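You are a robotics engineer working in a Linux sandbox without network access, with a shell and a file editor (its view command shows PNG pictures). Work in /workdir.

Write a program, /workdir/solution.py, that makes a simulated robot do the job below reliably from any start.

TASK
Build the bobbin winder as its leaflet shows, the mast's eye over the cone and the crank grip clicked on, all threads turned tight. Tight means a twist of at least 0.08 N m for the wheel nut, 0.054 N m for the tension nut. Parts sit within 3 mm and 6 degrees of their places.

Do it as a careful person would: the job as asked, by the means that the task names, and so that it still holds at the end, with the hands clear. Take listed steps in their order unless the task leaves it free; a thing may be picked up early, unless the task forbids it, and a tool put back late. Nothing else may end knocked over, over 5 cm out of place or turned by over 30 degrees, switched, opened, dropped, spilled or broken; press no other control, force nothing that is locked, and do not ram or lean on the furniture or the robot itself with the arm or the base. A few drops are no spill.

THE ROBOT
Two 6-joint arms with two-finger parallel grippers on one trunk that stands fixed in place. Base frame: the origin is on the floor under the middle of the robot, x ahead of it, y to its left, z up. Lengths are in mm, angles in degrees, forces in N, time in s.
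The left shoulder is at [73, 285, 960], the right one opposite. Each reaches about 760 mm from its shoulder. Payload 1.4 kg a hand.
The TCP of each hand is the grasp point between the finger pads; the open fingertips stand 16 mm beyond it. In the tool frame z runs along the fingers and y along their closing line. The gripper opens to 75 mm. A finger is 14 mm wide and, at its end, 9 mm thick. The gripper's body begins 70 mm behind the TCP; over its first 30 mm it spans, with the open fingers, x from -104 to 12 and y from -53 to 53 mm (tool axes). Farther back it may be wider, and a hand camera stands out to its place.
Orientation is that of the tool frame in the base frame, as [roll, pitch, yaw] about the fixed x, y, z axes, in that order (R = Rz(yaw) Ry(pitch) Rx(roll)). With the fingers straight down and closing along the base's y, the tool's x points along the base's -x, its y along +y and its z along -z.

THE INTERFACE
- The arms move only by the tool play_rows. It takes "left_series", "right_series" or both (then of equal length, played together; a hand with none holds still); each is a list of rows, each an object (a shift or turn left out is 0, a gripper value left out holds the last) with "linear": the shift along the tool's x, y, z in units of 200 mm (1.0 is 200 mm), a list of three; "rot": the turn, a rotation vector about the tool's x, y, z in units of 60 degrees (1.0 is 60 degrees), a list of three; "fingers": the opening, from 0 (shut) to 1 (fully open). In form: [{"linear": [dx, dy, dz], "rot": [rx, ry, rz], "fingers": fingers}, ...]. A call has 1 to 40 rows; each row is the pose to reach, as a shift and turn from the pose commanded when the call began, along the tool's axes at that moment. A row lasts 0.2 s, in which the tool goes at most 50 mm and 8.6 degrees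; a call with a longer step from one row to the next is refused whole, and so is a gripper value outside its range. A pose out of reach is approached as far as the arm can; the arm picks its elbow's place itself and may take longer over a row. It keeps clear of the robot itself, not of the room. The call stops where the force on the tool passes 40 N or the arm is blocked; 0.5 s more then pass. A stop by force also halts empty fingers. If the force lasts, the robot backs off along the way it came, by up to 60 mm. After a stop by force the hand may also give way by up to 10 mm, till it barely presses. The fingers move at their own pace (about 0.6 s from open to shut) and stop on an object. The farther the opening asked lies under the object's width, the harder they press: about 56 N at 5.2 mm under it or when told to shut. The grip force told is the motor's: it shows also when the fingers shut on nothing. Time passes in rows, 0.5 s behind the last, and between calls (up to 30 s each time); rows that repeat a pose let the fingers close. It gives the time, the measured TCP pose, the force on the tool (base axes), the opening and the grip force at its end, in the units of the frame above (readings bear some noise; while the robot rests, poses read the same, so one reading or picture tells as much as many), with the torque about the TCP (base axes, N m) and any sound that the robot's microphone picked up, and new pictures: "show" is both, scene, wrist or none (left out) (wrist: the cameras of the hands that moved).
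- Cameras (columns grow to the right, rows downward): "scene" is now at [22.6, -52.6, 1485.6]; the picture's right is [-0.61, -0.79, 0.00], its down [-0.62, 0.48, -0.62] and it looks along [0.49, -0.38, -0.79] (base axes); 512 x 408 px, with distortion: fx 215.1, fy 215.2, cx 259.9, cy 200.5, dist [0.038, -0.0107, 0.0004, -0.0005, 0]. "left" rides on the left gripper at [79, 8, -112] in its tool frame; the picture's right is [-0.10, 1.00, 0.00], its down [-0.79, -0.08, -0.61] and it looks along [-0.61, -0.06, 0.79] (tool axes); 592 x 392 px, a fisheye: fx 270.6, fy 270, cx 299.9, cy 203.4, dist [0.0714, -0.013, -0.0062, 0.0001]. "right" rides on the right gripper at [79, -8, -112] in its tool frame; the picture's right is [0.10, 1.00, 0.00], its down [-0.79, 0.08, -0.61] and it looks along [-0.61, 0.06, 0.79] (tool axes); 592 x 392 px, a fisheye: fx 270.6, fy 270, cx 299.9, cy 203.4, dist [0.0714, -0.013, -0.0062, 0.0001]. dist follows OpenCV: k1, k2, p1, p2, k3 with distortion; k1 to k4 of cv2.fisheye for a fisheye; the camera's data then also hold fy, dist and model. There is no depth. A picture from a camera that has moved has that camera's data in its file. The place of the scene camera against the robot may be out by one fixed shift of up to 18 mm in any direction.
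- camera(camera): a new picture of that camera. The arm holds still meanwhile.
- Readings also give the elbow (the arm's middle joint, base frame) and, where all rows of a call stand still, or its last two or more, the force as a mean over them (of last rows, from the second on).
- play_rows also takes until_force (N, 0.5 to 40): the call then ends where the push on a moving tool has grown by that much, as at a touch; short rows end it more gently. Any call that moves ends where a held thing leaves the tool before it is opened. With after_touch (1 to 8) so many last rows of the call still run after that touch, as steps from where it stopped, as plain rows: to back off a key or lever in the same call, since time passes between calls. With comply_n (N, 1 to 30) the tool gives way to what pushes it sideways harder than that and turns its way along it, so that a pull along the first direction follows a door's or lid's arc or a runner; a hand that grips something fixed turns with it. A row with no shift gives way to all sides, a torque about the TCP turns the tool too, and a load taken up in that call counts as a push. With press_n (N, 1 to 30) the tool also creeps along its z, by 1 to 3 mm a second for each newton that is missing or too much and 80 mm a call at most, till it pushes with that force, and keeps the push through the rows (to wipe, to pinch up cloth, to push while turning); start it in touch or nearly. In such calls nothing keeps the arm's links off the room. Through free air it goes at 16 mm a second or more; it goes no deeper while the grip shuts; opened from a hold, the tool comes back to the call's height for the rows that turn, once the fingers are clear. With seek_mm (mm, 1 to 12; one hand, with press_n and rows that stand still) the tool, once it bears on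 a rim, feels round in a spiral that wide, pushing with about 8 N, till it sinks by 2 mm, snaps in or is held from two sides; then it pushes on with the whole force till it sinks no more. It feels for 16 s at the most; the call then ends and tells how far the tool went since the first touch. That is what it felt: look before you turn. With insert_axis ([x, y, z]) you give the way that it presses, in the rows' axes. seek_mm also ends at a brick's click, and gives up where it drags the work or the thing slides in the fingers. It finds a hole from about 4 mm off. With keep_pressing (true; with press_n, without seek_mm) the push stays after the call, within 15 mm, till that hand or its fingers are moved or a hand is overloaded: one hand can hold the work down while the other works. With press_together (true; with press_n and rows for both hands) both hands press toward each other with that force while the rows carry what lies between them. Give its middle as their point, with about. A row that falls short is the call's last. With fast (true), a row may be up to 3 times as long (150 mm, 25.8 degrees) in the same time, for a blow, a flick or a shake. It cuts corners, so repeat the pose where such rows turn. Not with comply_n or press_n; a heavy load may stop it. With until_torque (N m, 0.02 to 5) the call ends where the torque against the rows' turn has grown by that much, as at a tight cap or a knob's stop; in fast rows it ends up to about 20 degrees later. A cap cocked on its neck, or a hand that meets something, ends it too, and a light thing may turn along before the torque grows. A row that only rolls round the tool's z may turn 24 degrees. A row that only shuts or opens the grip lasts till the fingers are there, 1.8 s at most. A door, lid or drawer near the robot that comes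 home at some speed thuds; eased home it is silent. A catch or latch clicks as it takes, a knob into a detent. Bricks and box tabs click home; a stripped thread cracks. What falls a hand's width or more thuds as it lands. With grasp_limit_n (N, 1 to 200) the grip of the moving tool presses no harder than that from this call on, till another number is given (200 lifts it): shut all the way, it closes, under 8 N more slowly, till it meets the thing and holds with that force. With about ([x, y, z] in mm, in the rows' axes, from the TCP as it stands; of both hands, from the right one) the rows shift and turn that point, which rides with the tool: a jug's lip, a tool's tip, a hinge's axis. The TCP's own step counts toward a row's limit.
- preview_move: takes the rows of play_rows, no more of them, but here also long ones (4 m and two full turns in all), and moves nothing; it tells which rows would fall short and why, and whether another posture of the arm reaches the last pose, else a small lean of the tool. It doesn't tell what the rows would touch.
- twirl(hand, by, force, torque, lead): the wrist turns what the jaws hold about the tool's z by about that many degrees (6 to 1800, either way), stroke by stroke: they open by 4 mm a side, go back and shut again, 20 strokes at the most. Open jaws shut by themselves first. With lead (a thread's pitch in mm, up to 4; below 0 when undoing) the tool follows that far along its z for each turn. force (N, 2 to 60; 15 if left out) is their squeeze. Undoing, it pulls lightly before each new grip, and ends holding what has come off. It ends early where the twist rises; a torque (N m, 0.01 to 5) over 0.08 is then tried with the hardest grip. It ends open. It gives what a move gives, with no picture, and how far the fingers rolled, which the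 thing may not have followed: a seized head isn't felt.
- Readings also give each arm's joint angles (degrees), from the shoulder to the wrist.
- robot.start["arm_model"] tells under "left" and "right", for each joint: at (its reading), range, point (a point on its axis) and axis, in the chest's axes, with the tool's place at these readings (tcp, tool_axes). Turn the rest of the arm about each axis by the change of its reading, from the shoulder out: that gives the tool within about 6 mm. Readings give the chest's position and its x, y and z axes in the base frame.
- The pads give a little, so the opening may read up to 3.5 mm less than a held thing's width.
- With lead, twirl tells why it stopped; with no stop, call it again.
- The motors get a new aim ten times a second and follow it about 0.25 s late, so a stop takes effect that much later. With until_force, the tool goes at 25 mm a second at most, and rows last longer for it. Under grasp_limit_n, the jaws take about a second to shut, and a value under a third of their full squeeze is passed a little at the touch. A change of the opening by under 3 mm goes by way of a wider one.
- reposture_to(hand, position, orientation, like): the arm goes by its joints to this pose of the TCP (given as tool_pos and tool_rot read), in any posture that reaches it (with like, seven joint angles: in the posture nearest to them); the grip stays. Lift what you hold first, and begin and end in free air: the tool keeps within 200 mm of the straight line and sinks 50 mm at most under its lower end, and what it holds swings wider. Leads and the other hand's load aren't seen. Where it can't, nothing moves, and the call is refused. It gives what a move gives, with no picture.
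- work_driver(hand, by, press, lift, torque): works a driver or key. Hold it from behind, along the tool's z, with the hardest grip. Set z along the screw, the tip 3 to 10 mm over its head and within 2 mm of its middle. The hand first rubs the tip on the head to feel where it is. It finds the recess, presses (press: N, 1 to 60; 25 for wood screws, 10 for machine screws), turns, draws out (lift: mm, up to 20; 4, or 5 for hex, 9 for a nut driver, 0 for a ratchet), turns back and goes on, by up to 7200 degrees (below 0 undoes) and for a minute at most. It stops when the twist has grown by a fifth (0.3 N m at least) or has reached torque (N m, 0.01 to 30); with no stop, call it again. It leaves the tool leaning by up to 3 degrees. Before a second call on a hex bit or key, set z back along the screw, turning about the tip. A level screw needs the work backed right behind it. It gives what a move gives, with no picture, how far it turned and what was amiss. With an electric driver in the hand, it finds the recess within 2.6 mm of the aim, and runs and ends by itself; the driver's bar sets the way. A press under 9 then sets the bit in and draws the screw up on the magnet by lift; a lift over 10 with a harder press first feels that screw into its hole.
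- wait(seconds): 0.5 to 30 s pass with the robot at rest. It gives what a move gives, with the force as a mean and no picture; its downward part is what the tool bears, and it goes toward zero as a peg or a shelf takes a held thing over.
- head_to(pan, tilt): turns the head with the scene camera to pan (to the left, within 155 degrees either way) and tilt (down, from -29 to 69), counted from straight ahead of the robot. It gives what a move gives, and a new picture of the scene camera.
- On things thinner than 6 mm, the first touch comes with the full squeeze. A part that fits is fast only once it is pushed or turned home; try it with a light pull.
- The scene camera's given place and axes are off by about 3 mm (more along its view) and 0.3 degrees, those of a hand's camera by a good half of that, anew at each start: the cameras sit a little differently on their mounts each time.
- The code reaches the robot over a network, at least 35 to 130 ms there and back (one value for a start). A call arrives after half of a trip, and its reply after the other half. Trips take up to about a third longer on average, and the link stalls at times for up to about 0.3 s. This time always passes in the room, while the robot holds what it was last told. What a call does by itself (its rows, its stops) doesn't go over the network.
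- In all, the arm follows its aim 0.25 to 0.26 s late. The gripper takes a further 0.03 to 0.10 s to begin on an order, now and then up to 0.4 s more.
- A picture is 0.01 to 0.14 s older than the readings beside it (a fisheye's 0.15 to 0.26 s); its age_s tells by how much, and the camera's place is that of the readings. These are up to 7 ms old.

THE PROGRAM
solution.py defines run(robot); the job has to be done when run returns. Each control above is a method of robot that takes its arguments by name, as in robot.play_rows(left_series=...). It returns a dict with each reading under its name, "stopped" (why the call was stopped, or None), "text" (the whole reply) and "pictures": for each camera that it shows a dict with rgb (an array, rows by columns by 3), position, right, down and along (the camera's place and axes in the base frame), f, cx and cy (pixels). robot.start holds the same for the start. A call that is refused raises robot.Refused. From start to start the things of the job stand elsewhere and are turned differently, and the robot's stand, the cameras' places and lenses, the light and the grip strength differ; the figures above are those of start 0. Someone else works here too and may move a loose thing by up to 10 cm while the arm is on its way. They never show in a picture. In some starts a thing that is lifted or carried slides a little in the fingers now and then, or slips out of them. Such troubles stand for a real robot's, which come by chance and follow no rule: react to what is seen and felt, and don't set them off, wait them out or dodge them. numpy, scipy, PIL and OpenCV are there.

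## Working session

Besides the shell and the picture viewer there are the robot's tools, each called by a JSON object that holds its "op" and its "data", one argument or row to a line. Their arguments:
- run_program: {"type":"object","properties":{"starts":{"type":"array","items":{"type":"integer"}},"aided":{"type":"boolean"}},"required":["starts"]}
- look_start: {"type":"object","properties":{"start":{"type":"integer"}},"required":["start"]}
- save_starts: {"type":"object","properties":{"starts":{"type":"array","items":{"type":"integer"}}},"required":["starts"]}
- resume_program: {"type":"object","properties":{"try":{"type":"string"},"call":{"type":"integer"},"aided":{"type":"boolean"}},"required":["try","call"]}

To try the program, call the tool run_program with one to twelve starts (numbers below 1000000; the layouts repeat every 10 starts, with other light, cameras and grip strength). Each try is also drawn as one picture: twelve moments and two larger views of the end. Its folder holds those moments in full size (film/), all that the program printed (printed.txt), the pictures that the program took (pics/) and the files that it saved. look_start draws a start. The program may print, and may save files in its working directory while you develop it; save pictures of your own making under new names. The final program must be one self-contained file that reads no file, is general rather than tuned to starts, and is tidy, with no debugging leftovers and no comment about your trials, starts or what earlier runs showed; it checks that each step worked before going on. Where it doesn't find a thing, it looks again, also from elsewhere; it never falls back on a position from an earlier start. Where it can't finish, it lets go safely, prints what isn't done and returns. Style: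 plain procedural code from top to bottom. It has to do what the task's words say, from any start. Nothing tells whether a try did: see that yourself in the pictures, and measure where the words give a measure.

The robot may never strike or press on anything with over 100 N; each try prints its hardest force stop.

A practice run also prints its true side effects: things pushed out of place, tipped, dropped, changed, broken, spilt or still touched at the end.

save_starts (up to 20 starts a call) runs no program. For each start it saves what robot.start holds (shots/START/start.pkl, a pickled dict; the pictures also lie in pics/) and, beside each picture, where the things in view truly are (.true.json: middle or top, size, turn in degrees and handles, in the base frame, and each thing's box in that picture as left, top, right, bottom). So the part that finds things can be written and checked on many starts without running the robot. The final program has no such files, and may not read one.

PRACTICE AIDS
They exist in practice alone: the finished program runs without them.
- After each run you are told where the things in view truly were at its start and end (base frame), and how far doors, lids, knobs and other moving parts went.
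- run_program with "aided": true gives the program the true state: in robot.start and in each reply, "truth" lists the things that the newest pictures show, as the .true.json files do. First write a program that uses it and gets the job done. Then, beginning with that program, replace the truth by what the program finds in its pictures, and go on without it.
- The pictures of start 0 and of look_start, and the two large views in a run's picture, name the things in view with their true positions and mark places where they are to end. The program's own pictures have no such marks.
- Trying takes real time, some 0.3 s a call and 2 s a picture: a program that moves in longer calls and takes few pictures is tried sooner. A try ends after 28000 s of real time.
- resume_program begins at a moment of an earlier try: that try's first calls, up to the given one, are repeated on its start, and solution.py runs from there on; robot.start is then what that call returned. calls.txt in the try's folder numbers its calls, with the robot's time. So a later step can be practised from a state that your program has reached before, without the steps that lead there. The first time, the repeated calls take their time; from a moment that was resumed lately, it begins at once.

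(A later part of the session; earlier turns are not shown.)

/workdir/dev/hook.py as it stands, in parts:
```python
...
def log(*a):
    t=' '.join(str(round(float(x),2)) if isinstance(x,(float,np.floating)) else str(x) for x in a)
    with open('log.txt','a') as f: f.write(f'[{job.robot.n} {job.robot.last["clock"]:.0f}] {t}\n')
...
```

```bash
cd /workdir; cat > dev/lg.sh <<'E'
#!/bin/sh
# lg.sh start [from-line-pattern]
f=$(ls -d /workdir/runs/*_start$1 | tail -1)/log.txt
if [ -n "$2" ]; then sed -n "/$2/,\$p" $f; else cat $f; fi | sed 's/np.float64//g; s/  */ /g; s/\[ /[/g; s/\. / /g; s/\.\]/]/g; s/-0 /0 /g; s/; the commanded.*//' | cut -c1-${W:-170}
E
dev/lg.sh 40 'STEP 0' | grep -v stroke
```

```text
[63 205] STEP 0 washer 0
[65 213] see washer inspect sc 0.9 col 0.93 moved [-2 1.1 1.1]
[65 213] pick washer right tilt 25 at [0 4 15]
[67 217] see washer pick sc 0.79 col 0.77 moved [1.1 0.9 1.2]
[70 223] see washer pick sc 0.75 col 0.71 moved [-1.9 0.9 0 ]
[72 226] see washer pick sc 0.76 col 0.71 moved [0.6 -1.6 0.3]
[74 229] see washer pick sc 0.69 col 0.71 moved [-0.5 1.6 -0.3]
[77 232] picked w 20.4 56.2 sc 0.7 slip [-0.1 0 0 0.1 -0.1 0.1] err [1.7 0.4 -1.3 0 2 ]
[79 236] near [-0.2 0.1 15.7] true [-0.4 0.8 15.5 0 -10 ] lean 0.4 slip [0 -0.1 0.2] sc 0.61 0.74 F [-1 0 1]
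[81 239] near [0.1 -0.4 4 ] true [-0.5 -0.2 3.5 0 -10 ] lean 0.4 slip [0.1 -0.1 0.1] sc 0.68 0.76 F [1 0 -0]
[83 243] touch [-1 0.6 -5 ] true [-1.4 1 -5.5 0 -10 ] lean 0.4 slip [-0.1 -0.2 0.2] sc 0.72 0.73 F [0 0 2]
[85 245] touch [-1 0.7 -5 ] true [-1.4 1 -5.5 0 -10 ] lean 0.5 slip [-0.1 -0.1 0.2] sc 0.72 0.73 F [-1 0 5]
[87 248] touch [-0.3 -1 -7.4] true [-0.5 -0.2 -7.5 1 -10 ] lean 0.7 slip [-0.1 -0.1 0.2] sc 0.82 0.73 F [-2 0 1]
[88 248] touch [-0.3 -1 -7.4] true [-0.5 -0.2 -7.5 1 -10 ] lean 0.6 slip [-0.1 -0.1 0.1] sc 0.83 0.74 F [-2 0 1]
[93 256] touch [-0.3 -0.3 -34 ] true [-0.5 -0.2 -34.5 1 -9 ] lean 0.2 slip [0 -0.1 0.1] sc 0.66 0.63 F [-2 -1 5]
[96 261] touch [-0.1 0 -34.1] true [-0.4 0.8 -34.5 0 -10 ] lean 0.4 slip [0.1 -0.1 0.1] sc 0.74 0.68 F [-1 0 3]
[99 266] touch [0 0 -34.1] true [-0.4 0.8 -34.5 1 -10 ] lean 0.4 slip [0.1 -0.1 0.1] sc 0.71 0.68 F [0 -1 2]
[103 271] mounted washer 0.71 87 [52 -0.1 20.3] lean 0.4
[103 271] seated True true [-0.4 0.8 20.5 0 -10 ]
[103 271] CHECKPOINT washer
[103 271] STEP 1 wheel 0
[105 276] see wheel inspect sc 0.74 col 0.86 moved [1.8 -1.4 2.1]
[105 276] see wheel inspect sc 0.73 col 0.87 moved [0.2 -0.1 2 ]
[105 276] pick wheel right tilt 40 at [2 6 30]
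[107 279] see wheel pick sc 0.76 col 0.82 moved [1 0.3 1.6]
[110 285] see wheel pick sc 0.69 col 0.69 moved [0.4 1.8 -0.2]
[113 291] see wheel pick sc 0.67 col 0.67 moved [-0.8 0.8 0.5]
[116 294] picked w 24.9 56.3 sc 0.67 slip [-0.1 -0.1 0 -0.1 -0.3 0.1] err [0.3 2.6 -3.1 1 -160 ]
[118 300] near [0.4 -5.1 9.3] true [-0.1 -4.3 9 2 -61 ] lean 1.2 slip [-0.1 -0.1 0.1] sc 0.68 0.66 F [0 0 -1]
[120 303] near [-0.4 -4.4 1.2] true [-0.9 -3.1 1 1 -61 ] lean 1.0 slip [-0.2 -0.1 0.1] sc 0.7 0.68 F [0 0 0]
[122 307] touch [-0.4 -1.3 -9.9] true [-0.5 -0.2 -10 1 -61 ] lean 0.6 slip [-0.2 -0.1 0.1] sc 0.68 0.57 F [0 0 1]
[123 307] touch [0 -1 -10.2] true [-0.5 -0.2 -11 1 -61 ] lean 0.6 slip [-0.2 -0.1 0.1] sc 0.69 0.64 F [0 0 1]
[127 313] touch [-0.1 -0.8 -31.9] true [-0.5 -0.2 -32 1 -61 ] lean 0.5 slip [-0.1 -0.2 -0.1] sc 0.65 0.63 F [-4 -1 5]
[131 318] mounted wheel 0.71 565 [51.9 -0.2 24.9] lean 0.3
[131 318] seated True true [-0.5 -0.2 25 0 -61 ]
[131 318] CHECKPOINT wheel
[131 318] STEP 2 wheel nut 0
[133 324] see wheel nut inspect sc 0.69 col 0.44 moved [0 0.9 0 ]
[133 324] pick wheel nut right tilt 25 at [-3 3 19]
[135 327] see wheel nut pick sc 0.79 col 0.8 moved [1.8 -1.6 0.3]
[137 331] see wheel nut pick sc 0.73 col 0.77 moved [0.2 1.5 0 ]
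[140 335] picked w 19.4 56.3 sc 0.73 slip [-0.2 -0.1 0 0.3 -0.1 0.4] err [-0.8 0.9 0.2 0 107 ]
[142 341] near [0.7 -0.4 16.4] true [1.5 -0.4 17.5 1 -136 ] lean 0.0 slip [0.3 -0.2 0.4] sc 0.8 0.71 F [-4 1 -1]
[144 344] near [0.1 -0.5 3.5] true [1.3 -1.4 4.5 1 -136 ] lean 0.5 slip [0.4 -0.2 0.4] sc 0.74 0.73 F [0 0 0]
[146 348] touch [-1.1 0.6 -0.9] true [-0.5 -0.2 0.5 0 -137 ] lean 0.1 slip [0.4 -0.3 0.6] sc 0.61 0.73 F [0 0 1]
[149 355] touch [1.2 0 -1.1] true [-0.5 -0.2 -0.5 1 70 ] lean 0.2 slip [0.3 -0.2 0.4] sc 0.73 0.7 F [-2 -2 -4]
[202 526] TEXT stopped in row 11 (right hand): the torque grew by the amount asked
[206 535] TEXT stopped in row 7 (right hand): the torque grew by the amount asked
[210 539] mounted wheel nut 0.61 123 [52 0.1 51.1] lean 0.2
[210 539] seated True true [-0.5 -0.2 51.5 0 7 ]
[210 539] CHECKPOINT wheel nut
[210 539] STEP 3 crank grip 0
[212 543] see crank grip inspect sc 0.75 col 0.92 moved [-1.7 0.1 0.2]
[212 543] pick crank grip right tilt 15 at [-2 0 34]
[214 546] see crank grip pick sc 0.7 col 0.88 moved [1 0.2 0.4]
[218 555] see crank grip pick sc 0.79 col 0.87 moved [-0.2 1.6 0.1]
[221 559] picked w 14.9 55.7 sc 0.72 slip [0.4 0.3 0 -0.1 0.8 0 ] err [1 0.3 -0.9 3 -158 ]
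[223 562] near [-0.6 -0.7 17.7] true [-0.6 -0.7 18 2 159 ] lean 0.7 slip [-0.3 0.3 0 ] sc 0.61 0.69 F [-1 0 -1]
[225 565] near [-1.1 2.1 6.1] true [-1.4 0.9 6.9 2 160 ] lean 0.4 slip [-0.2 0.8 -0.1] sc 0.68 0.73 F [1 0 1]
[227 569] touch [-0.6 1.3 0.1] true [-1.1 0.1 0.6 2 160 ] lean 1.8 slip [0 0 0] sc 0.75 0.72 F [0 1 3]
[229 574] touch [-1.1 -1.5 0.2] true [-1.2 -2.2 0.7 1 160 ] lean 0.8 slip [-0.1 0.1 0 ] sc 0.74 0.72 F [0 0 2]
[231 578] touch [0.7 1.1 -0.1] true [0.3 0.7 0.6 1 159 ] lean 0.7 slip [0 0 0] sc 0.81 0.73 F [4 0 5]
[233 581] touch [-0.2 -0.6 -0.3] true [-1 -1.3 0.5 1 160 ] lean 0.5 slip [0 0.1 0 ] sc 0.82 0.71 F [1 0 4]
[235 585] touch [-0.3 -0.7 -0.3] true [-0.7 -1.6 0.4 1 160 ] lean 0.5 slip [-0.1 0 0 ] sc 0.8 0.72 F [1 0 3]
[237 589] touch [0.6 1 -0.2] true [0.6 0.3 0.3 1 159 ] lean 0.4 slip [-0.1 0 0 ] sc 0.77 0.72 F [0 0 3]
[239 592] touch [0 -0.4 -0.5] true [-0.4 -0.8 0.3 1 160 ] lean 0.5 slip [0 0 0] sc 0.79 0.73 F [0 0 4]
[241 596] touch [-0.8 1.4 -0.6] true [-1.3 0.6 0.2 1 160 ] lean 0.6 slip [0 0.1 0 ] sc 0.83 0.7 F [1 0 4]
[243 600] touch [0.8 0 -0.4] true [0.7 -0.8 0.3 0 160 ] lean 0.3 slip [-0.1 0 0 ] sc 0.82 0.72 F [1 0 5]
[245 603] touch [-1.1 -0.3 -0.6] true [-1.3 -0.9 0 1 160 ] lean 0.7 slip [-0.1 0 0 ] sc 0.81 0.72 F [0 0 2]
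[247 607] touch [-0.4 0.8 -0.7] true [-0.4 -0.4 0.1 0 160 ] lean 0.5 slip [-0.1 0 0 ] sc 0.79 0.73 F [1 1 4]
[249 610] touch [0.3 -0.3 -0.5] true [-0.2 -0.5 0.2 0 160 ] lean 0.6 slip [0 0 0] sc 0.77 0.72 F [0 0 3]
[251 614] touch [-1 0.4 -0.5] true [-1.2 -0.4 0 1 160 ] lean 0.7 slip [0 -0.1 0 ] sc 0.85 0.73 F [1 0 2]
[253 618] touch [1.3 -0.1 -0.6] true [0.8 -0.6 0 0 160 ] lean 0.4 slip [-0.1 -0.1 0 ] sc 0.8 0.73 F [0 0 4]
[255 622] touch [-1.4 0.1 -0.6] true [-1.3 -0.3 -0.1 1 160 ] lean 0.8 slip [-0.2 0 0 ] sc 0.79 0.74 F [1 0 4]
[257 625] touch [1.3 -0.1 -0.8] true [1 -0.7 0.1 0 160 ] lean 0.4 slip [-0.1 -0.1 0 ] sc 0.79 0.64 F [1 0 3]
[257 625] TROUBLE the crank grip didn't go on
[265 640] laid crank grip [461 -383 740] err [-0.8 3.2 0 0 -157 ]
[265 640] STEP 3 crank grip 1
[267 642] see crank grip inspect sc 0.71 col 0.89 moved [0.9 0.9 0.2]
[267 642] pick crank grip right tilt 15 at [-2 1 34]
[269 645] see crank grip pick sc 0.69 col 0.89 moved [1.6 0.5 0.4]
[272 651] see crank grip pick sc 0.78 col 0.87 moved [-0.6 1.3 0.2]
[276 659] see crank grip pick sc 0.76 col 0.88 moved [-0.1 -0.3 0 ]
[279 664] see crank grip pick sc 0.78 col 0.87 moved [0.2 0.7 0 ]
[282 668] picked w 15.1 55.8 sc 0.82 slip [0 0 0 0.3 -0.1 0.2] err [1.3 0.8 -0.2 0 -156 ]
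[284 671] near [-2.5 0.1 17.1] true [-2.6 -0.7 17 1 171 ] lean 0.4 slip [0.2 -0.1 0.2] sc 0.69 0.71 F [-4 0 -0]
[286 674] near [1.2 0 4 ] true [0.8 -0.5 4 0 171 ] lean 0.3 slip [0.2 -0.1 0.1] sc 0.7 0.66 F [0 0 1]
[288 678] touch [-1.4 1 -0.4] true [-1.4 0.4 -0.2 1 171 ] lean 0.8 slip [0.3 0 0.2] sc 0.75 0.72 F [0 0 2]
[290 682] touch [-1 1.4 -0.7] true [-1.3 1.2 -0.3 1 171 ] lean 0.6 slip [0.3 0.1 0.2] sc 0.75 0.73 F [0 0 4]
[292 685] touch [-0.7 0.5 -0.8] true [-0.4 0.1 -0.4 0 171 ] lean 0.5 slip [0.3 0 0.2] sc 0.77 0.73 F [2 1 3]
[294 689] touch [0.1 1.8 -0.7] true [-0.1 1.3 -0.3 1 171 ] lean 0.5 slip [0.3 0.1 0.2] sc 0.75 0.73 F [1 0 4]
[296 692] touch [0.4 -0.7 -0.8] true [0.7 -1.3 -0.5 1 171 ] lean 0.6 slip [0.3 0 0.2] sc 0.75 0.74 F [0 -1 3]
[298 696] touch [-2 0.7 -0.9] true [-2.1 0.1 -0.3 0 172 ] lean 0.4 slip [0.2 0.1 0.1] sc 0.8 0.72 F [0 0 4]
[300 700] touch [2 -0.2 -0.8] true [2.1 -0.9 -0.4 0 171 ] lean 0.4 slip [0.3 0 0.2] sc 0.74 0.71 F [0 0 5]
[302 704] touch [-1.9 0.7 -1.1] true [-2 -0.1 -0.5 1 172 ] lean 0.6 slip [0.2 0.1 0.1] sc 0.79 0.71 F [1 -1 4]
[304 707] touch [1.2 0.5 -0.8] true [1.2 0.3 -0.5 1 171 ] lean 0.6 slip [0.3 0.1 0.2] sc 0.74 0.73 F [1 0 4]
[306 711] touch [-0.6 0.1 -1.1] true [-0.6 -0.2 -0.6 0 171 ] lean 0.7 slip [0.2 0.1 0.2] sc 0.79 0.71 F [1 0 3]
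[308 715] touch [2.3 0.2 -0.9] true [1.7 -0.2 -0.7 1 171 ] lean 0.5 slip [0.4 0.1 0.3] sc 0.76 0.73 F [1 0 4]
[310 718] touch [-1.7 0.3 -1.3] true [-2.4 -0.4 -0.7 1 171 ] lean 0.7 slip [0.3 0.1 0.2] sc 0.81 0.72 F [0 0 3]
[312 722] touch [1 -0.2 -1.1] true [0.7 -1.1 -0.7 0 171 ] lean 0.1 slip [0.3 0.1 0.2] sc 0.75 0.7 F [1 1 4]
[314 726] touch [-0.2 -0.3 -0.9] true [0.1 -0.5 -0.6 1 171 ] lean 0.5 slip [0.4 0.1 0.2] sc 0.77 0.72 F [0 0 4]
[316 729] touch [0.2 1.4 -1.1] true [-0.1 0.9 -0.8 1 171 ] lean 0.5 slip [0.3 0.1 0.2] sc 0.8 0.72 F [1 0 4]
[318 733] touch [0 1.2 -1.1] true [0 0.4 -0.6 1 171 ] lean 0.5 slip [0.3 0 0.2] sc 0.8 0.59 F [1 -1 4]
[318 733] TROUBLE the crank grip didn't go on
[326 747] laid crank grip [461 -403 740] err [1.4 4.6 0 0 -156 ]
[326 747] CHECKPOINT crank grip
[326 747] STEP 14 mast 0
[328 751] TROUBLE something holds the right arm back
[329 752] TROUBLE in recover the right arm can't reach that far
[329 752] STEP 14 mast 1
[331 754] see mast inspect sc 0.6 col 0.88 moved [2.3 2.6 0.5]
[333 758] see mast inspect sc 0.65 col 0.8 moved [-2.8 -1.7 0.5]
[333 758] pick mast right tilt 9 at [-21 -25 155]
[335 782] see mast pick sc 0.66 col 0.83 moved [-1.6 3.1 2.3]
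[339 791] see mast pick sc 0.63 col 0.89 moved [0.5 1.2 0.5]
[341 794] see mast pick sc 0.65 col 0.87 moved [-0.1 -0.3 -0.1]
[346 800] picked w 2.2 55.7 sc 0.76 slip [-0.1 0.1 -0.5 -0.3 -0.6 0.1] err [0.8 2.5 4 92 159 ]
[353 821] laid mast [325 -172 746] err [0 -1.8 0.9 92 75 ]
[355 826] see mast inspect sc 0.54 col 0.86 moved [-2.1 0.3 3.3]
[357 829] see mast inspect sc 0.68 col 0.91 moved [1.6 1.8 2.5]
[357 829] pick mast right tilt 34 at [3 -7 84]
[359 835] see mast pick sc 0.42 col 0.88 moved [0.3 2.1 -0.5]
[359 835] TROUBLE the mast isn't where it was
[360 837] TROUBLE in recover the right arm can't reach that far
[360 837] CHECKPOINT mast
[360 837] END cpu 174.07
```

```bash
cd /workdir; dev/lg.sh 47 'STEP 11'
```

```text
[45 127] STEP 11 rod 0
[47 134] see rod inspect sc 0.8 col 0.64 moved [-0.1 -0.4 -0.1]
[47 134] pick rod right tilt 25 at [1 4 52]
[49 137] see rod pick sc 0.82 col 0.68 moved [-0.1 0.3 -0.2]
[51 141] see rod pick sc 0.78 col 0.73 moved [0.5 1.2 -0.5]
[54 145] picked w 4.3 51.1 sc 0.65 slip [-0.3 0.1 0 0 0.1 -0.3] err [-0.5 0.6 0.8 0 -166 ]
[56 148] near [-1.4 0.4 13.7] true [-1.2 0 15.5 1 -140 ] lean 0.4 slip [-0.1 0 -0.1] sc 0.59 0.74 F [0 0 -0]
[58 151] near [-0.5 1.4 3.3] true [0.7 0.7 4.5 1 -140 ] lean 0.7 slip [0 0 -0] sc 0.65 0.74 F [0 1 -0]
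[60 155] touch [0.3 0.5 -8 ] true [0.7 0.7 -6.5 1 -140 ] lean 0.3 slip [-0.1 -0.2 0 ] sc 0.65 0.74 F [0 0 1]
[61 155] touch [0.2 0.6 -8.1] true [0.7 0.7 -6.5 1 -140 ] lean 0.3 slip [-0.1 -0.1 -0.1] sc 0.66 0.74 F [0 0 1]
[64 158] touch [0.3 0.6 -15.8] true [0.7 0.7 -14.5 1 -140 ] lean 0.3 slip [0 0.2 -0.3] sc 0.83 0.76 F [-2 0 4]
[68 163] mounted rod 0.72 102 [-94.7 -4.8 5.2] lean 0.5
[68 163] seated True true [0.7 0.7 5.5 0 -140 ]
[68 163] CHECKPOINT rod
[68 163] STEP 12 seat 0
[70 168] see seat inspect sc 0.79 col 0.9 moved [-0.6 -0.2 1.9]
[70 168] pick seat right tilt 10 at [-2 0 27]
[72 171] see seat pick sc 0.73 col 0.59 moved [1.7 0 1.7]
[74 174] see seat pick sc 0.69 col 0.3 moved [-0.4 0.5 -0.1]
[77 178] picked w 20.7 50.9 sc 0.51 slip [0 0 0 0 0 0] err [1.1 -3.2 -1.3 0 -137 ]
[79 184] near [-1.4 -1.3 15.8] true [-0.7 -2.8 15.8 5 -125 ] lean 0.5 slip [0.1 0.1 0.2] sc 0.55 0.77 F [-1 0 0]
[81 187] near [0.3 0.7 4.4] true [0.5 -0.4 3.8 5 -124 ] lean 0.2 slip [0 0 0.1] sc 0.52 0.76 F [0 0 0]
[83 191] touch [1.7 -7.1 1.3] true [2.4 -8 0.8 6 -124 ] lean 1.8 slip [0.1 -0.1 0.2] sc 0.53 0.75 F [1 0 4]
[85 195] touch [-0.3 3.3 -6.5] true [0.8 2 -7.2 4 -124 ] lean 0.7 slip [0 0.1 0.1] sc 0.52 0.75 F [0 0 0]
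[86 195] touch [-0.5 3.3 -6.5] true [0.6 2 -7.2 4 -124 ] lean 0.7 slip [0 0 0.1] sc 0.51 0.75 F [0 0 0]
[95 208] touch [-0.5 2.8 -68.5] true [0.9 1 -68.2 5 -124 ] lean 0.7 slip [-0.2 -0.2 0 ] sc 0.57 0.76 F [0 0 5]
[98 213] touch [-0.6 2.5 -68.5] true [-0.1 0.9 -68.2 5 -124 ] lean 0.2 slip [0.1 -0.1 -0.1] sc 0.59 0.74 F [0 0 5]
[101 218] touch [-0.4 2.7 -68.6] true [0.8 1.2 -68.2 5 -124 ] lean 0.0 slip [0.1 0 -0.1] sc 0.55 0.75 F [0 0 2]
[105 223] mounted seat 0.76 277 [-94.8 -5.2 20.8] lean 1.4
[105 223] seated True true [0.9 -0.3 20 0 -124 ]
[105 223] CHECKPOINT seat
[105 223] STEP 13 cone 0
[107 228] see cone inspect sc 0.76 col 0.51 moved [-0.1 0.3 2.1]
[107 228] pick cone right tilt 5 at [-1 0 62]
[109 231] see cone pick sc 0.74 col 0.48 moved [-0.3 -0.5 2.1]
[111 235] see cone pick sc 0.71 col 0.55 moved [-0.2 2.3 -0.3]
[114 238] picked w 30.9 51.3 sc 0.68 slip [0.2 0.1 0 -0.2 0.2 0.1] err [-0.8 -0.5 -1.7 0 -120 ]
[116 242] near [-0.5 1 12.6] true [0.2 -0.1 11.3 0 -107 ] lean 0.5 slip [-0.3 0.1 0 ] sc 0.66 0.75 F [-2 -1 -0]
[118 245] near [-1 0 4.7] true [-0.5 -1.4 3.3 0 -107 ] lean 0.3 slip [-0.3 0.1 0 ] sc 0.67 0.76 F [0 -1 -0]
[120 248] touch [-0.6 -0.4 -7.8] true [0.5 -1 -8.7 0 -107 ] lean 0.2 slip [-0.3 0.2 0 ] sc 0.67 0.76 F [0 0 -0]
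[121 248] touch [-0.6 -0.4 -7.8] true [0.5 -1 -8.7 0 -107 ] lean 0.3 slip [-0.3 0.2 0 ] sc 0.67 0.75 F [0 0 -0]
[126 256] touch [0.6 -0.9 -49.3] true [1.8 -1.7 -50.7 0 -107 ] lean 0.4 slip [-0.3 0.2 0 ] sc 0.67 0.77 F [2 -1 -0]
[128 258] touch [-0.3 0 -58.6] true [0.5 -1 -59.7 0 -107 ] lean 0.4 slip [-0.3 0.1 0 ] sc 0.69 0.78 F [1 0 -1]
[130 260] touch [-0.4 -1 -64.8] true [0.5 -1 -65.7 0 -107 ] lean 0.2 slip [0 0.1 0 ] sc 0.68 0.76 F [-1 1 2]
[132 262] touch [-0.5 -0.6 -64.8] true [0.8 -2 -65.7 0 -107 ] lean 0.4 slip [-0.4 0.2 0 ] sc 0.66 0.75 F [2 -1 5]
[136 267] mounted cone 0.71 333 [-94.5 -6 25.6] lean 0.2
[136 267] seated True true [1.2 -1.3 24.5 0 -107 ]
[136 267] CHECKPOINT cone
[136 267] STEP 14 mast 0
[138 273] see mast inspect sc 0.68 col 0.92 moved [-0.2 3.8 1.2]
[140 276] see mast inspect sc 0.63 col 0.89 moved [4.2 -1.8 0.9]
[140 276] pick mast right tilt 7 at [4 -8 127]
[142 296] see mast pick sc 0.61 col 0.92 moved [-0.3 -1.2 0.5]
[144 300] see mast pick sc 0.64 col 0.88 moved [2.9 -0.7 -0.3]
[146 303] see mast pick sc 0.64 col 0.92 moved [-2.8 3 0.8]
[148 306] see mast pick sc 0.68 col 0.9 moved [0.2 -0.9 0.4]
[153 313] picked w 2.1 51.1 sc 0.7 slip [0.5 0.4 -0.4 -0.3 1.3 -0.1] err [0 1 -1.1 92 132 ]
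[160 324] laid mast [271 -262 746] err [0.5 0.5 0.9 92 118 ]
[162 329] see mast inspect sc 0.57 col 0.9 moved [-1.9 1.3 2.4]
[164 333] see mast inspect sc 0.79 col 0.91 moved [2.5 -1 2.8]
[164 333] pick mast right tilt 38 at [4 -6 85]
[166 339] see mast pick sc 0.57 col 0.93 moved [-0.5 4.1 -2 ]
[170 348] see mast pick sc 0.71 col 0.89 moved [-0.4 -0.1 1 ]
[174 356] see mast pick sc 0.68 col 0.93 moved [0 -0.4 0.3]
[178 364] see mast pick sc 0.7 col 0.9 moved [0 -0.5 0 ]
[184 376] TROUBLE the fingers missed the mast
[186 379] STEP 14 mast 1
[188 384] see mast inspect sc 0.57 col 0.92 moved [0.4 2.6 -2.2]
[190 388] see mast inspect sc 0.73 col 0.89 moved [0.6 -1.9 1.9]
[190 388] pick mast right tilt 36 at [4 -6 85]
[192 394] see mast pick sc 0.6 col 0.92 moved [-2.4 -0.2 -1.4]
[196 403] see mast pick sc 0.69 col 0.89 moved [-0.1 -0.5 0.7]
[200 411] see mast pick sc 0.68 col 0.89 moved [-0.2 0.3 0.6]
[204 419] see mast pick sc 0.66 col 0.9 moved [0.3 -0.8 -0.1]
[210 431] TROUBLE the fingers missed the mast
[212 434] CHECKPOINT mast
[212 434] END cpu 118.93
```

```bash
cd /workdir; ls; wc -l src/*; ls dev; cat dev/build.sh; ls runs | tail -20
```

```text
__pycache__
dev
out
pics
runs
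shots
solution.py
src
start0
   97 src/a_geometry.py
   75 src/b_kit.py
  392 src/c_arm.py
  315 src/d_see.py
  248 src/e_room.py
  260 src/f_find.py
  198 src/g_plan.py
  351 src/h_handle.py
 1936 total
__pycache__
aid.py
aims.py
base0.py
bias.py
build.sh
cal1.py
cal2.py
cal3.py
cal4.py
closeups.py
common.py
crops.py
data.py
dimbase.py
dimfit.py
dims.py
dims2.py
dims3.py
dims4.py
exp1.py
exp2.py
exp3.py
exp4.py
exp5.py
exp6.py
exp7.py
exp8.py
findtest.py
fing.py
fing2.py
fing3.py
fits.py
hist.py
hook.py
joints.py
jplot.py
kin.py
lag.py
layouts.py
leaf.py
lg.sh
lib0.py
maps.py
masts.py
mont.py
moves.py
old_handle.py
parts0.py
plantest.py
put.py
reach.py
resid.py
resid2.py
room0.py
show5.py
show5b.py
showfit.py
showparts.py
showtag.py
sub.py
topview.py
vis.py
#!/bin/sh
# usage: build.sh [experiment file]; "final" leaves the hook out
cd /workdir
if [ "$1" = final ]; then cat src/*.py > solution.py; else cat src/*.py dev/hook.py dev/aid.py $1 > solution.py; fi
python -m py_compile solution.py && wc -l solution.py
014_start30
014_start31
014_start32
014_start33
014_start34
014_start35
014_start36
014_start37
014_start38
014_start39
015_start40
015_start43
015_start47
016_start40
016_start43
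017_start40
017_start43
018_start40
018_start43
018_start47
```

```bash
cd /workdir; cat src/a_geometry.py src/b_kit.py
```

```text
"""Builds the bobbin winder in the order of its leaflet.

The head camera finds the bench and the winder's base. The hand cameras find the parts by fitting
their outlines, and the same fits calibrate the soft arms. Lengths are in mm; poses are 4 x 4
matrices in the robot's base frame.
"""
from types import SimpleNamespace as Record

import cv2
import numpy as np
from numpy.linalg import inv, norm
from scipy.spatial.transform import Rotation

HANDS = ("left", "right")
TABLE = 740.0
UP = np.array([0.0, 0.0, 1.0])

job = Record()      # all that is known about the robot, the room and the parts during a run


# ------------------------------------------------------------------ geometry

def unit(v):
    return v / np.maximum(norm(v, axis=-1, keepdims=True), 1e-9)


def pose(rotation=np.eye(3), place=(0, 0, 0)):
    rotation, place = np.asarray(rotation, float), np.asarray(place, float)
    T = np.zeros(np.broadcast_shapes(rotation.shape[:-2], place.shape[:-1]) + (4, 4))
    T[..., :3, :3], T[..., :3, 3], T[..., 3, 3] = rotation, place, 1
    return T


def shift(x, y, z):
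    return pose(place=np.stack(np.broadcast_arrays(x, y, z), -1))


def turn(axis, degrees):
    """The pose of a turn about the x, y or z axis."""
    angle = np.radians(degrees)
    i, j = {"x": (1, 2), "y": (2, 0), "z": (0, 1)}[axis]
    T = np.tile(np.eye(4), np.shape(angle) + (1, 1))
    T[..., i, i] = T[..., j, j] = np.cos(angle)
    T[..., j, i], T[..., i, j] = np.sin(angle), -np.sin(angle)
    return T


def motion(step):
    """The pose of six numbers: a rotation vector in degrees and a shift."""
    step = np.asarray(step, float)
    return pose(Rotation.from_rotvec(step[..., :3], degrees=True).as_matrix(), step[..., 3:])


def step_of(T):
    """The six numbers of a pose; the inverse of motion."""
    return np.concatenate([Rotation.from_matrix(T[..., :3, :3]).as_rotvec(degrees=True), T[..., :3, 3]], -1)


def apply(T, points):
    return np.asarray(points, float) @ np.swapaxes(T[..., :3, :3], -1, -2) + (
        T[..., None, :3, 3] if T.ndim > 2 else T[:3, 3])


def heading(v):
    return np.degrees(np.arctan2(v[..., 1], v[..., 0]))


def lean(T):
    """The angle between a pose's z axis and the vertical."""
    return np.degrees(np.arccos(np.clip(T[..., 2, 2], -1, 1)))


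def wrap(degrees):
    return (degrees + 180) % 360 - 180


def aligned(a, b):
    """The shortest turn that takes direction a to direction b."""
    axis = np.cross(unit(a), unit(b))
    return motion(np.r_[unit(axis) * np.degrees(np.arctan2(norm(axis), unit(a) @ unit(b))), 0, 0, 0])


def solid(profile, bore=0.0, at=np.eye(4), half=(0, 0)):
    """A turned body from (radius, height) pairs; with half, a slab with corners of that radius."""
    profile = np.array(profile, float)
    return Record(r=profile[:, 0], z=profile[:, 1], bore=bore, T=at, half=np.array(half, float))


def box(low, high):
    middle, half = np.add(low, high) / 2, np.subtract(high, low) / 2
    return solid([(0.1, low[2]), (0.1, high[2])], at=shift(middle[0], middle[1], 0), half=half[:2])


def bar(start, end, radius):
    along = np.subtract(end, start, dtype=float)
    return solid([(radius, 0), (radius, norm(along))], at=shift(*start) @ aligned(UP, along))


# ------------------------------------------------------------------ the kit

# Places on the winder's base, in its own frame.
PLATE = 20.0
AXLE, PIN, POST, HOLE, SOCKET = (52.0, 0.0), (108.2, 0.0), (-25.0, -25.0), (-95.0, -5.0), (-40.0, 33.0)
AXLE_TOP, PIN_TOP, POST_TOP, COLLAR_TOP, SOCKET_TOP = 57.0, 33.0, 64.2, 31.8, 30.0
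CRANK, CRANK_TOP = (32.0, 0.0), 23.1       # the crank pin, on the wheel
MAST_FOOT, MAST_TOP, MAST_EYE = 44.0, 155.5, np.subtract(HOLE, SOCKET)
STAND = 13.0        # the height of the board's stands


def ring(radius, height, bore):
    return [solid([(radius, 0.7), (radius, height)], bore)]


SHAPES = {
    "base": [solid([(12.4, 2.4), (12.4, PLATE)], half=(117.6, 37.6)),
             solid([(4.65, PLATE - 0.02), (4.65, PLATE + 0.02)], 4.6, shift(*HOLE, 0)),
             solid([(8, PLATE), (8, COLLAR_TOP), (2.8, COLLAR_TOP), (2.8, POST_TOP - 0.6), (2.2, POST_TOP)], at=shift(*POST, 0)),
             solid([(4, PLATE), (4, 51), (3, 51), (3, AXLE_TOP - 0.6), (2.4, AXLE_TOP)], at=shift(*AXLE, 0)),
             solid([(2.9, PLATE), (2.9, PIN_TOP)], at=shift(*PIN, 0)),
             solid([(2, PLATE), (2, SOCKET_TOP)], at=shift(*SOCKET, 0), half=(6.7, 6.7)),
             solid([(0.2, SOCKET_TOP - 0.02), (0.2, SOCKET_TOP + 0.02)], 0.1, shift(*SOCKET, 0), half=(4.4, 4.4))],
    "board": [solid([(0.1, 0.5), (0.1, 6)], half=(90, 25))] + [box((x - 6, -6, 6), (x + 6, 6, STAND)) for x in (-60, 0, 60)],
    "block": [solid([(0.1, 0.5), (0.1, 22)], half=(46, 22))],
    "washer": ring(10.7, 5, 4.5),
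    "wheel": [solid([(41.7, 1), (41.7, 9.9), (12.9, 9.9), (12.9, 26)], 4.2),
              solid([(2.45, 9.9), (2.45, CRANK_TOP)], at=shift(*CRANK, 0))],
    "wheel nut": ring(10.9, 11, 3.3),
    "crank grip": [solid([(5.9, 0.4), (5.9, 12), (8.3, 21.9), (8.4, 29.8), (4.9, 34)])],
    "spindle": [solid([(12.5, 0), (12.5, 2.5), (8.9, 2.5), (8.9, 22.4), (2.7, 22.4), (2.7, 37)])],
    "tyre": ring(13.5, 9, 9.5),
    "bobbin": [solid([(10.1, 0.7), (10.1, 1.4), (4.5, 1.4), (4.5, 11.3), (10.1, 11.3), (10.1, 12)], 3.1)],
    "disc": [solid([(6, 0), (13.2, 2.8), (13.2, 3.7), (6, 5)], 3.1)],
    "spring": ring(5.4, 16, 4.0),
    "tension nut": ring(8.7, 10, 3.5),
    "rod": [solid([(4.4, 0), (4.4, 13), (3, 13), (3, 85)])],
    "seat": [solid([(22.9, 0.6), (22.9, 3.1), (11.3, 3.1), (9.5, 28)], 3.2)],
    "cone": [solid([(19.1, 0), (19.1, 3.3), (19.4, 3.3), (13.3, 87.4), (12.4, 87.4), (12.4, 95)], 8.2)],
    "mast": [box((-4, -4, 0), (4, 4, MAST_FOOT)), bar((0, 0, MAST_FOOT), (0, 0, MAST_TOP), 2),
             bar((0, 0, MAST_TOP), (*0.9 * MAST_EYE, MAST_TOP), 2), solid([(7, -1.6), (7, 1.6)], 3.8, shift(*MAST_EYE, MAST_TOP))],
}

# Colours, as logarithms: how much lighter (0 for any lightness), redder and yellower than the table.
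WOOD, BRASS, STEEL, BLACK = (0, 0.29, 0.37), (0, 0.25, 0.84), (0.25, 0, 0), (-0.65, 0, 0)
LOOKS = {"board": WOOD, "block": WOOD, "washer": BRASS, "wheel": (0, 1.02, 0.07), "wheel nut": BLACK, "crank grip": WOOD,
         "spindle": STEEL, "tyre": BLACK, "bobbin": (0, -0.26, -0.12), "disc": (0.4, 0.02, 0.01), "spring": STEEL,
         "tension nut": BRASS, "rod": (0, 0.05, 0.03), "seat": (0.4, 0.01, 0.05), "cone": (0, 0.62, 0.81), "mast": (0, 0, 0)}


def placed(shape, T):
    return [Record(**{**vars(s), "T": T @ s.T}) for s in shape]


def step(kind, host, at, mouth, rest, top=None, twist=0.0):
    """A step of the leaflet: on its host, the part enters at the height mouth and comes to rest; top is the host's highest point there."""
    return Record(kind=kind, host=host, at=at, mouth=mouth, rest=rest, top=top or mouth, twist=twist)


STEPS = [step("washer", "base", AXLE, AXLE_TOP, PLATE),
         step("wheel", "base", AXLE, AXLE_TOP, 25.0),
         step("wheel nut", "base", AXLE, AXLE_TOP, 51.0, twist=0.08),
         step("crank grip", "wheel", CRANK, CRANK_TOP, 10.0),
         step("spindle", "base", PIN, PIN_TOP, PLATE),
         step("tyre", "spindle", (0, 0), 22.4, 4.0, top=37.0),
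         step("bobbin", "spindle", (0, 0), 37.0, 22.4),
         step("disc", "base", POST, POST_TOP, 32.0),
         step("disc", "base", POST, POST_TOP, 37.0),
         step("spring", "base", POST, POST_TOP, 42.0),
         step("tension nut", "base", POST, POST_TOP, 58.0, twist=0.054),
         step("rod", "base", HOLE, PLATE, 6.0),
         step("seat", "rod", (0, 0), 85.0, 14.0),
         step("cone", "rod", (0, 0), 85.0, 18.0),
         step("mast", "base", SOCKET, SOCKET_TOP, 10.0)]
```

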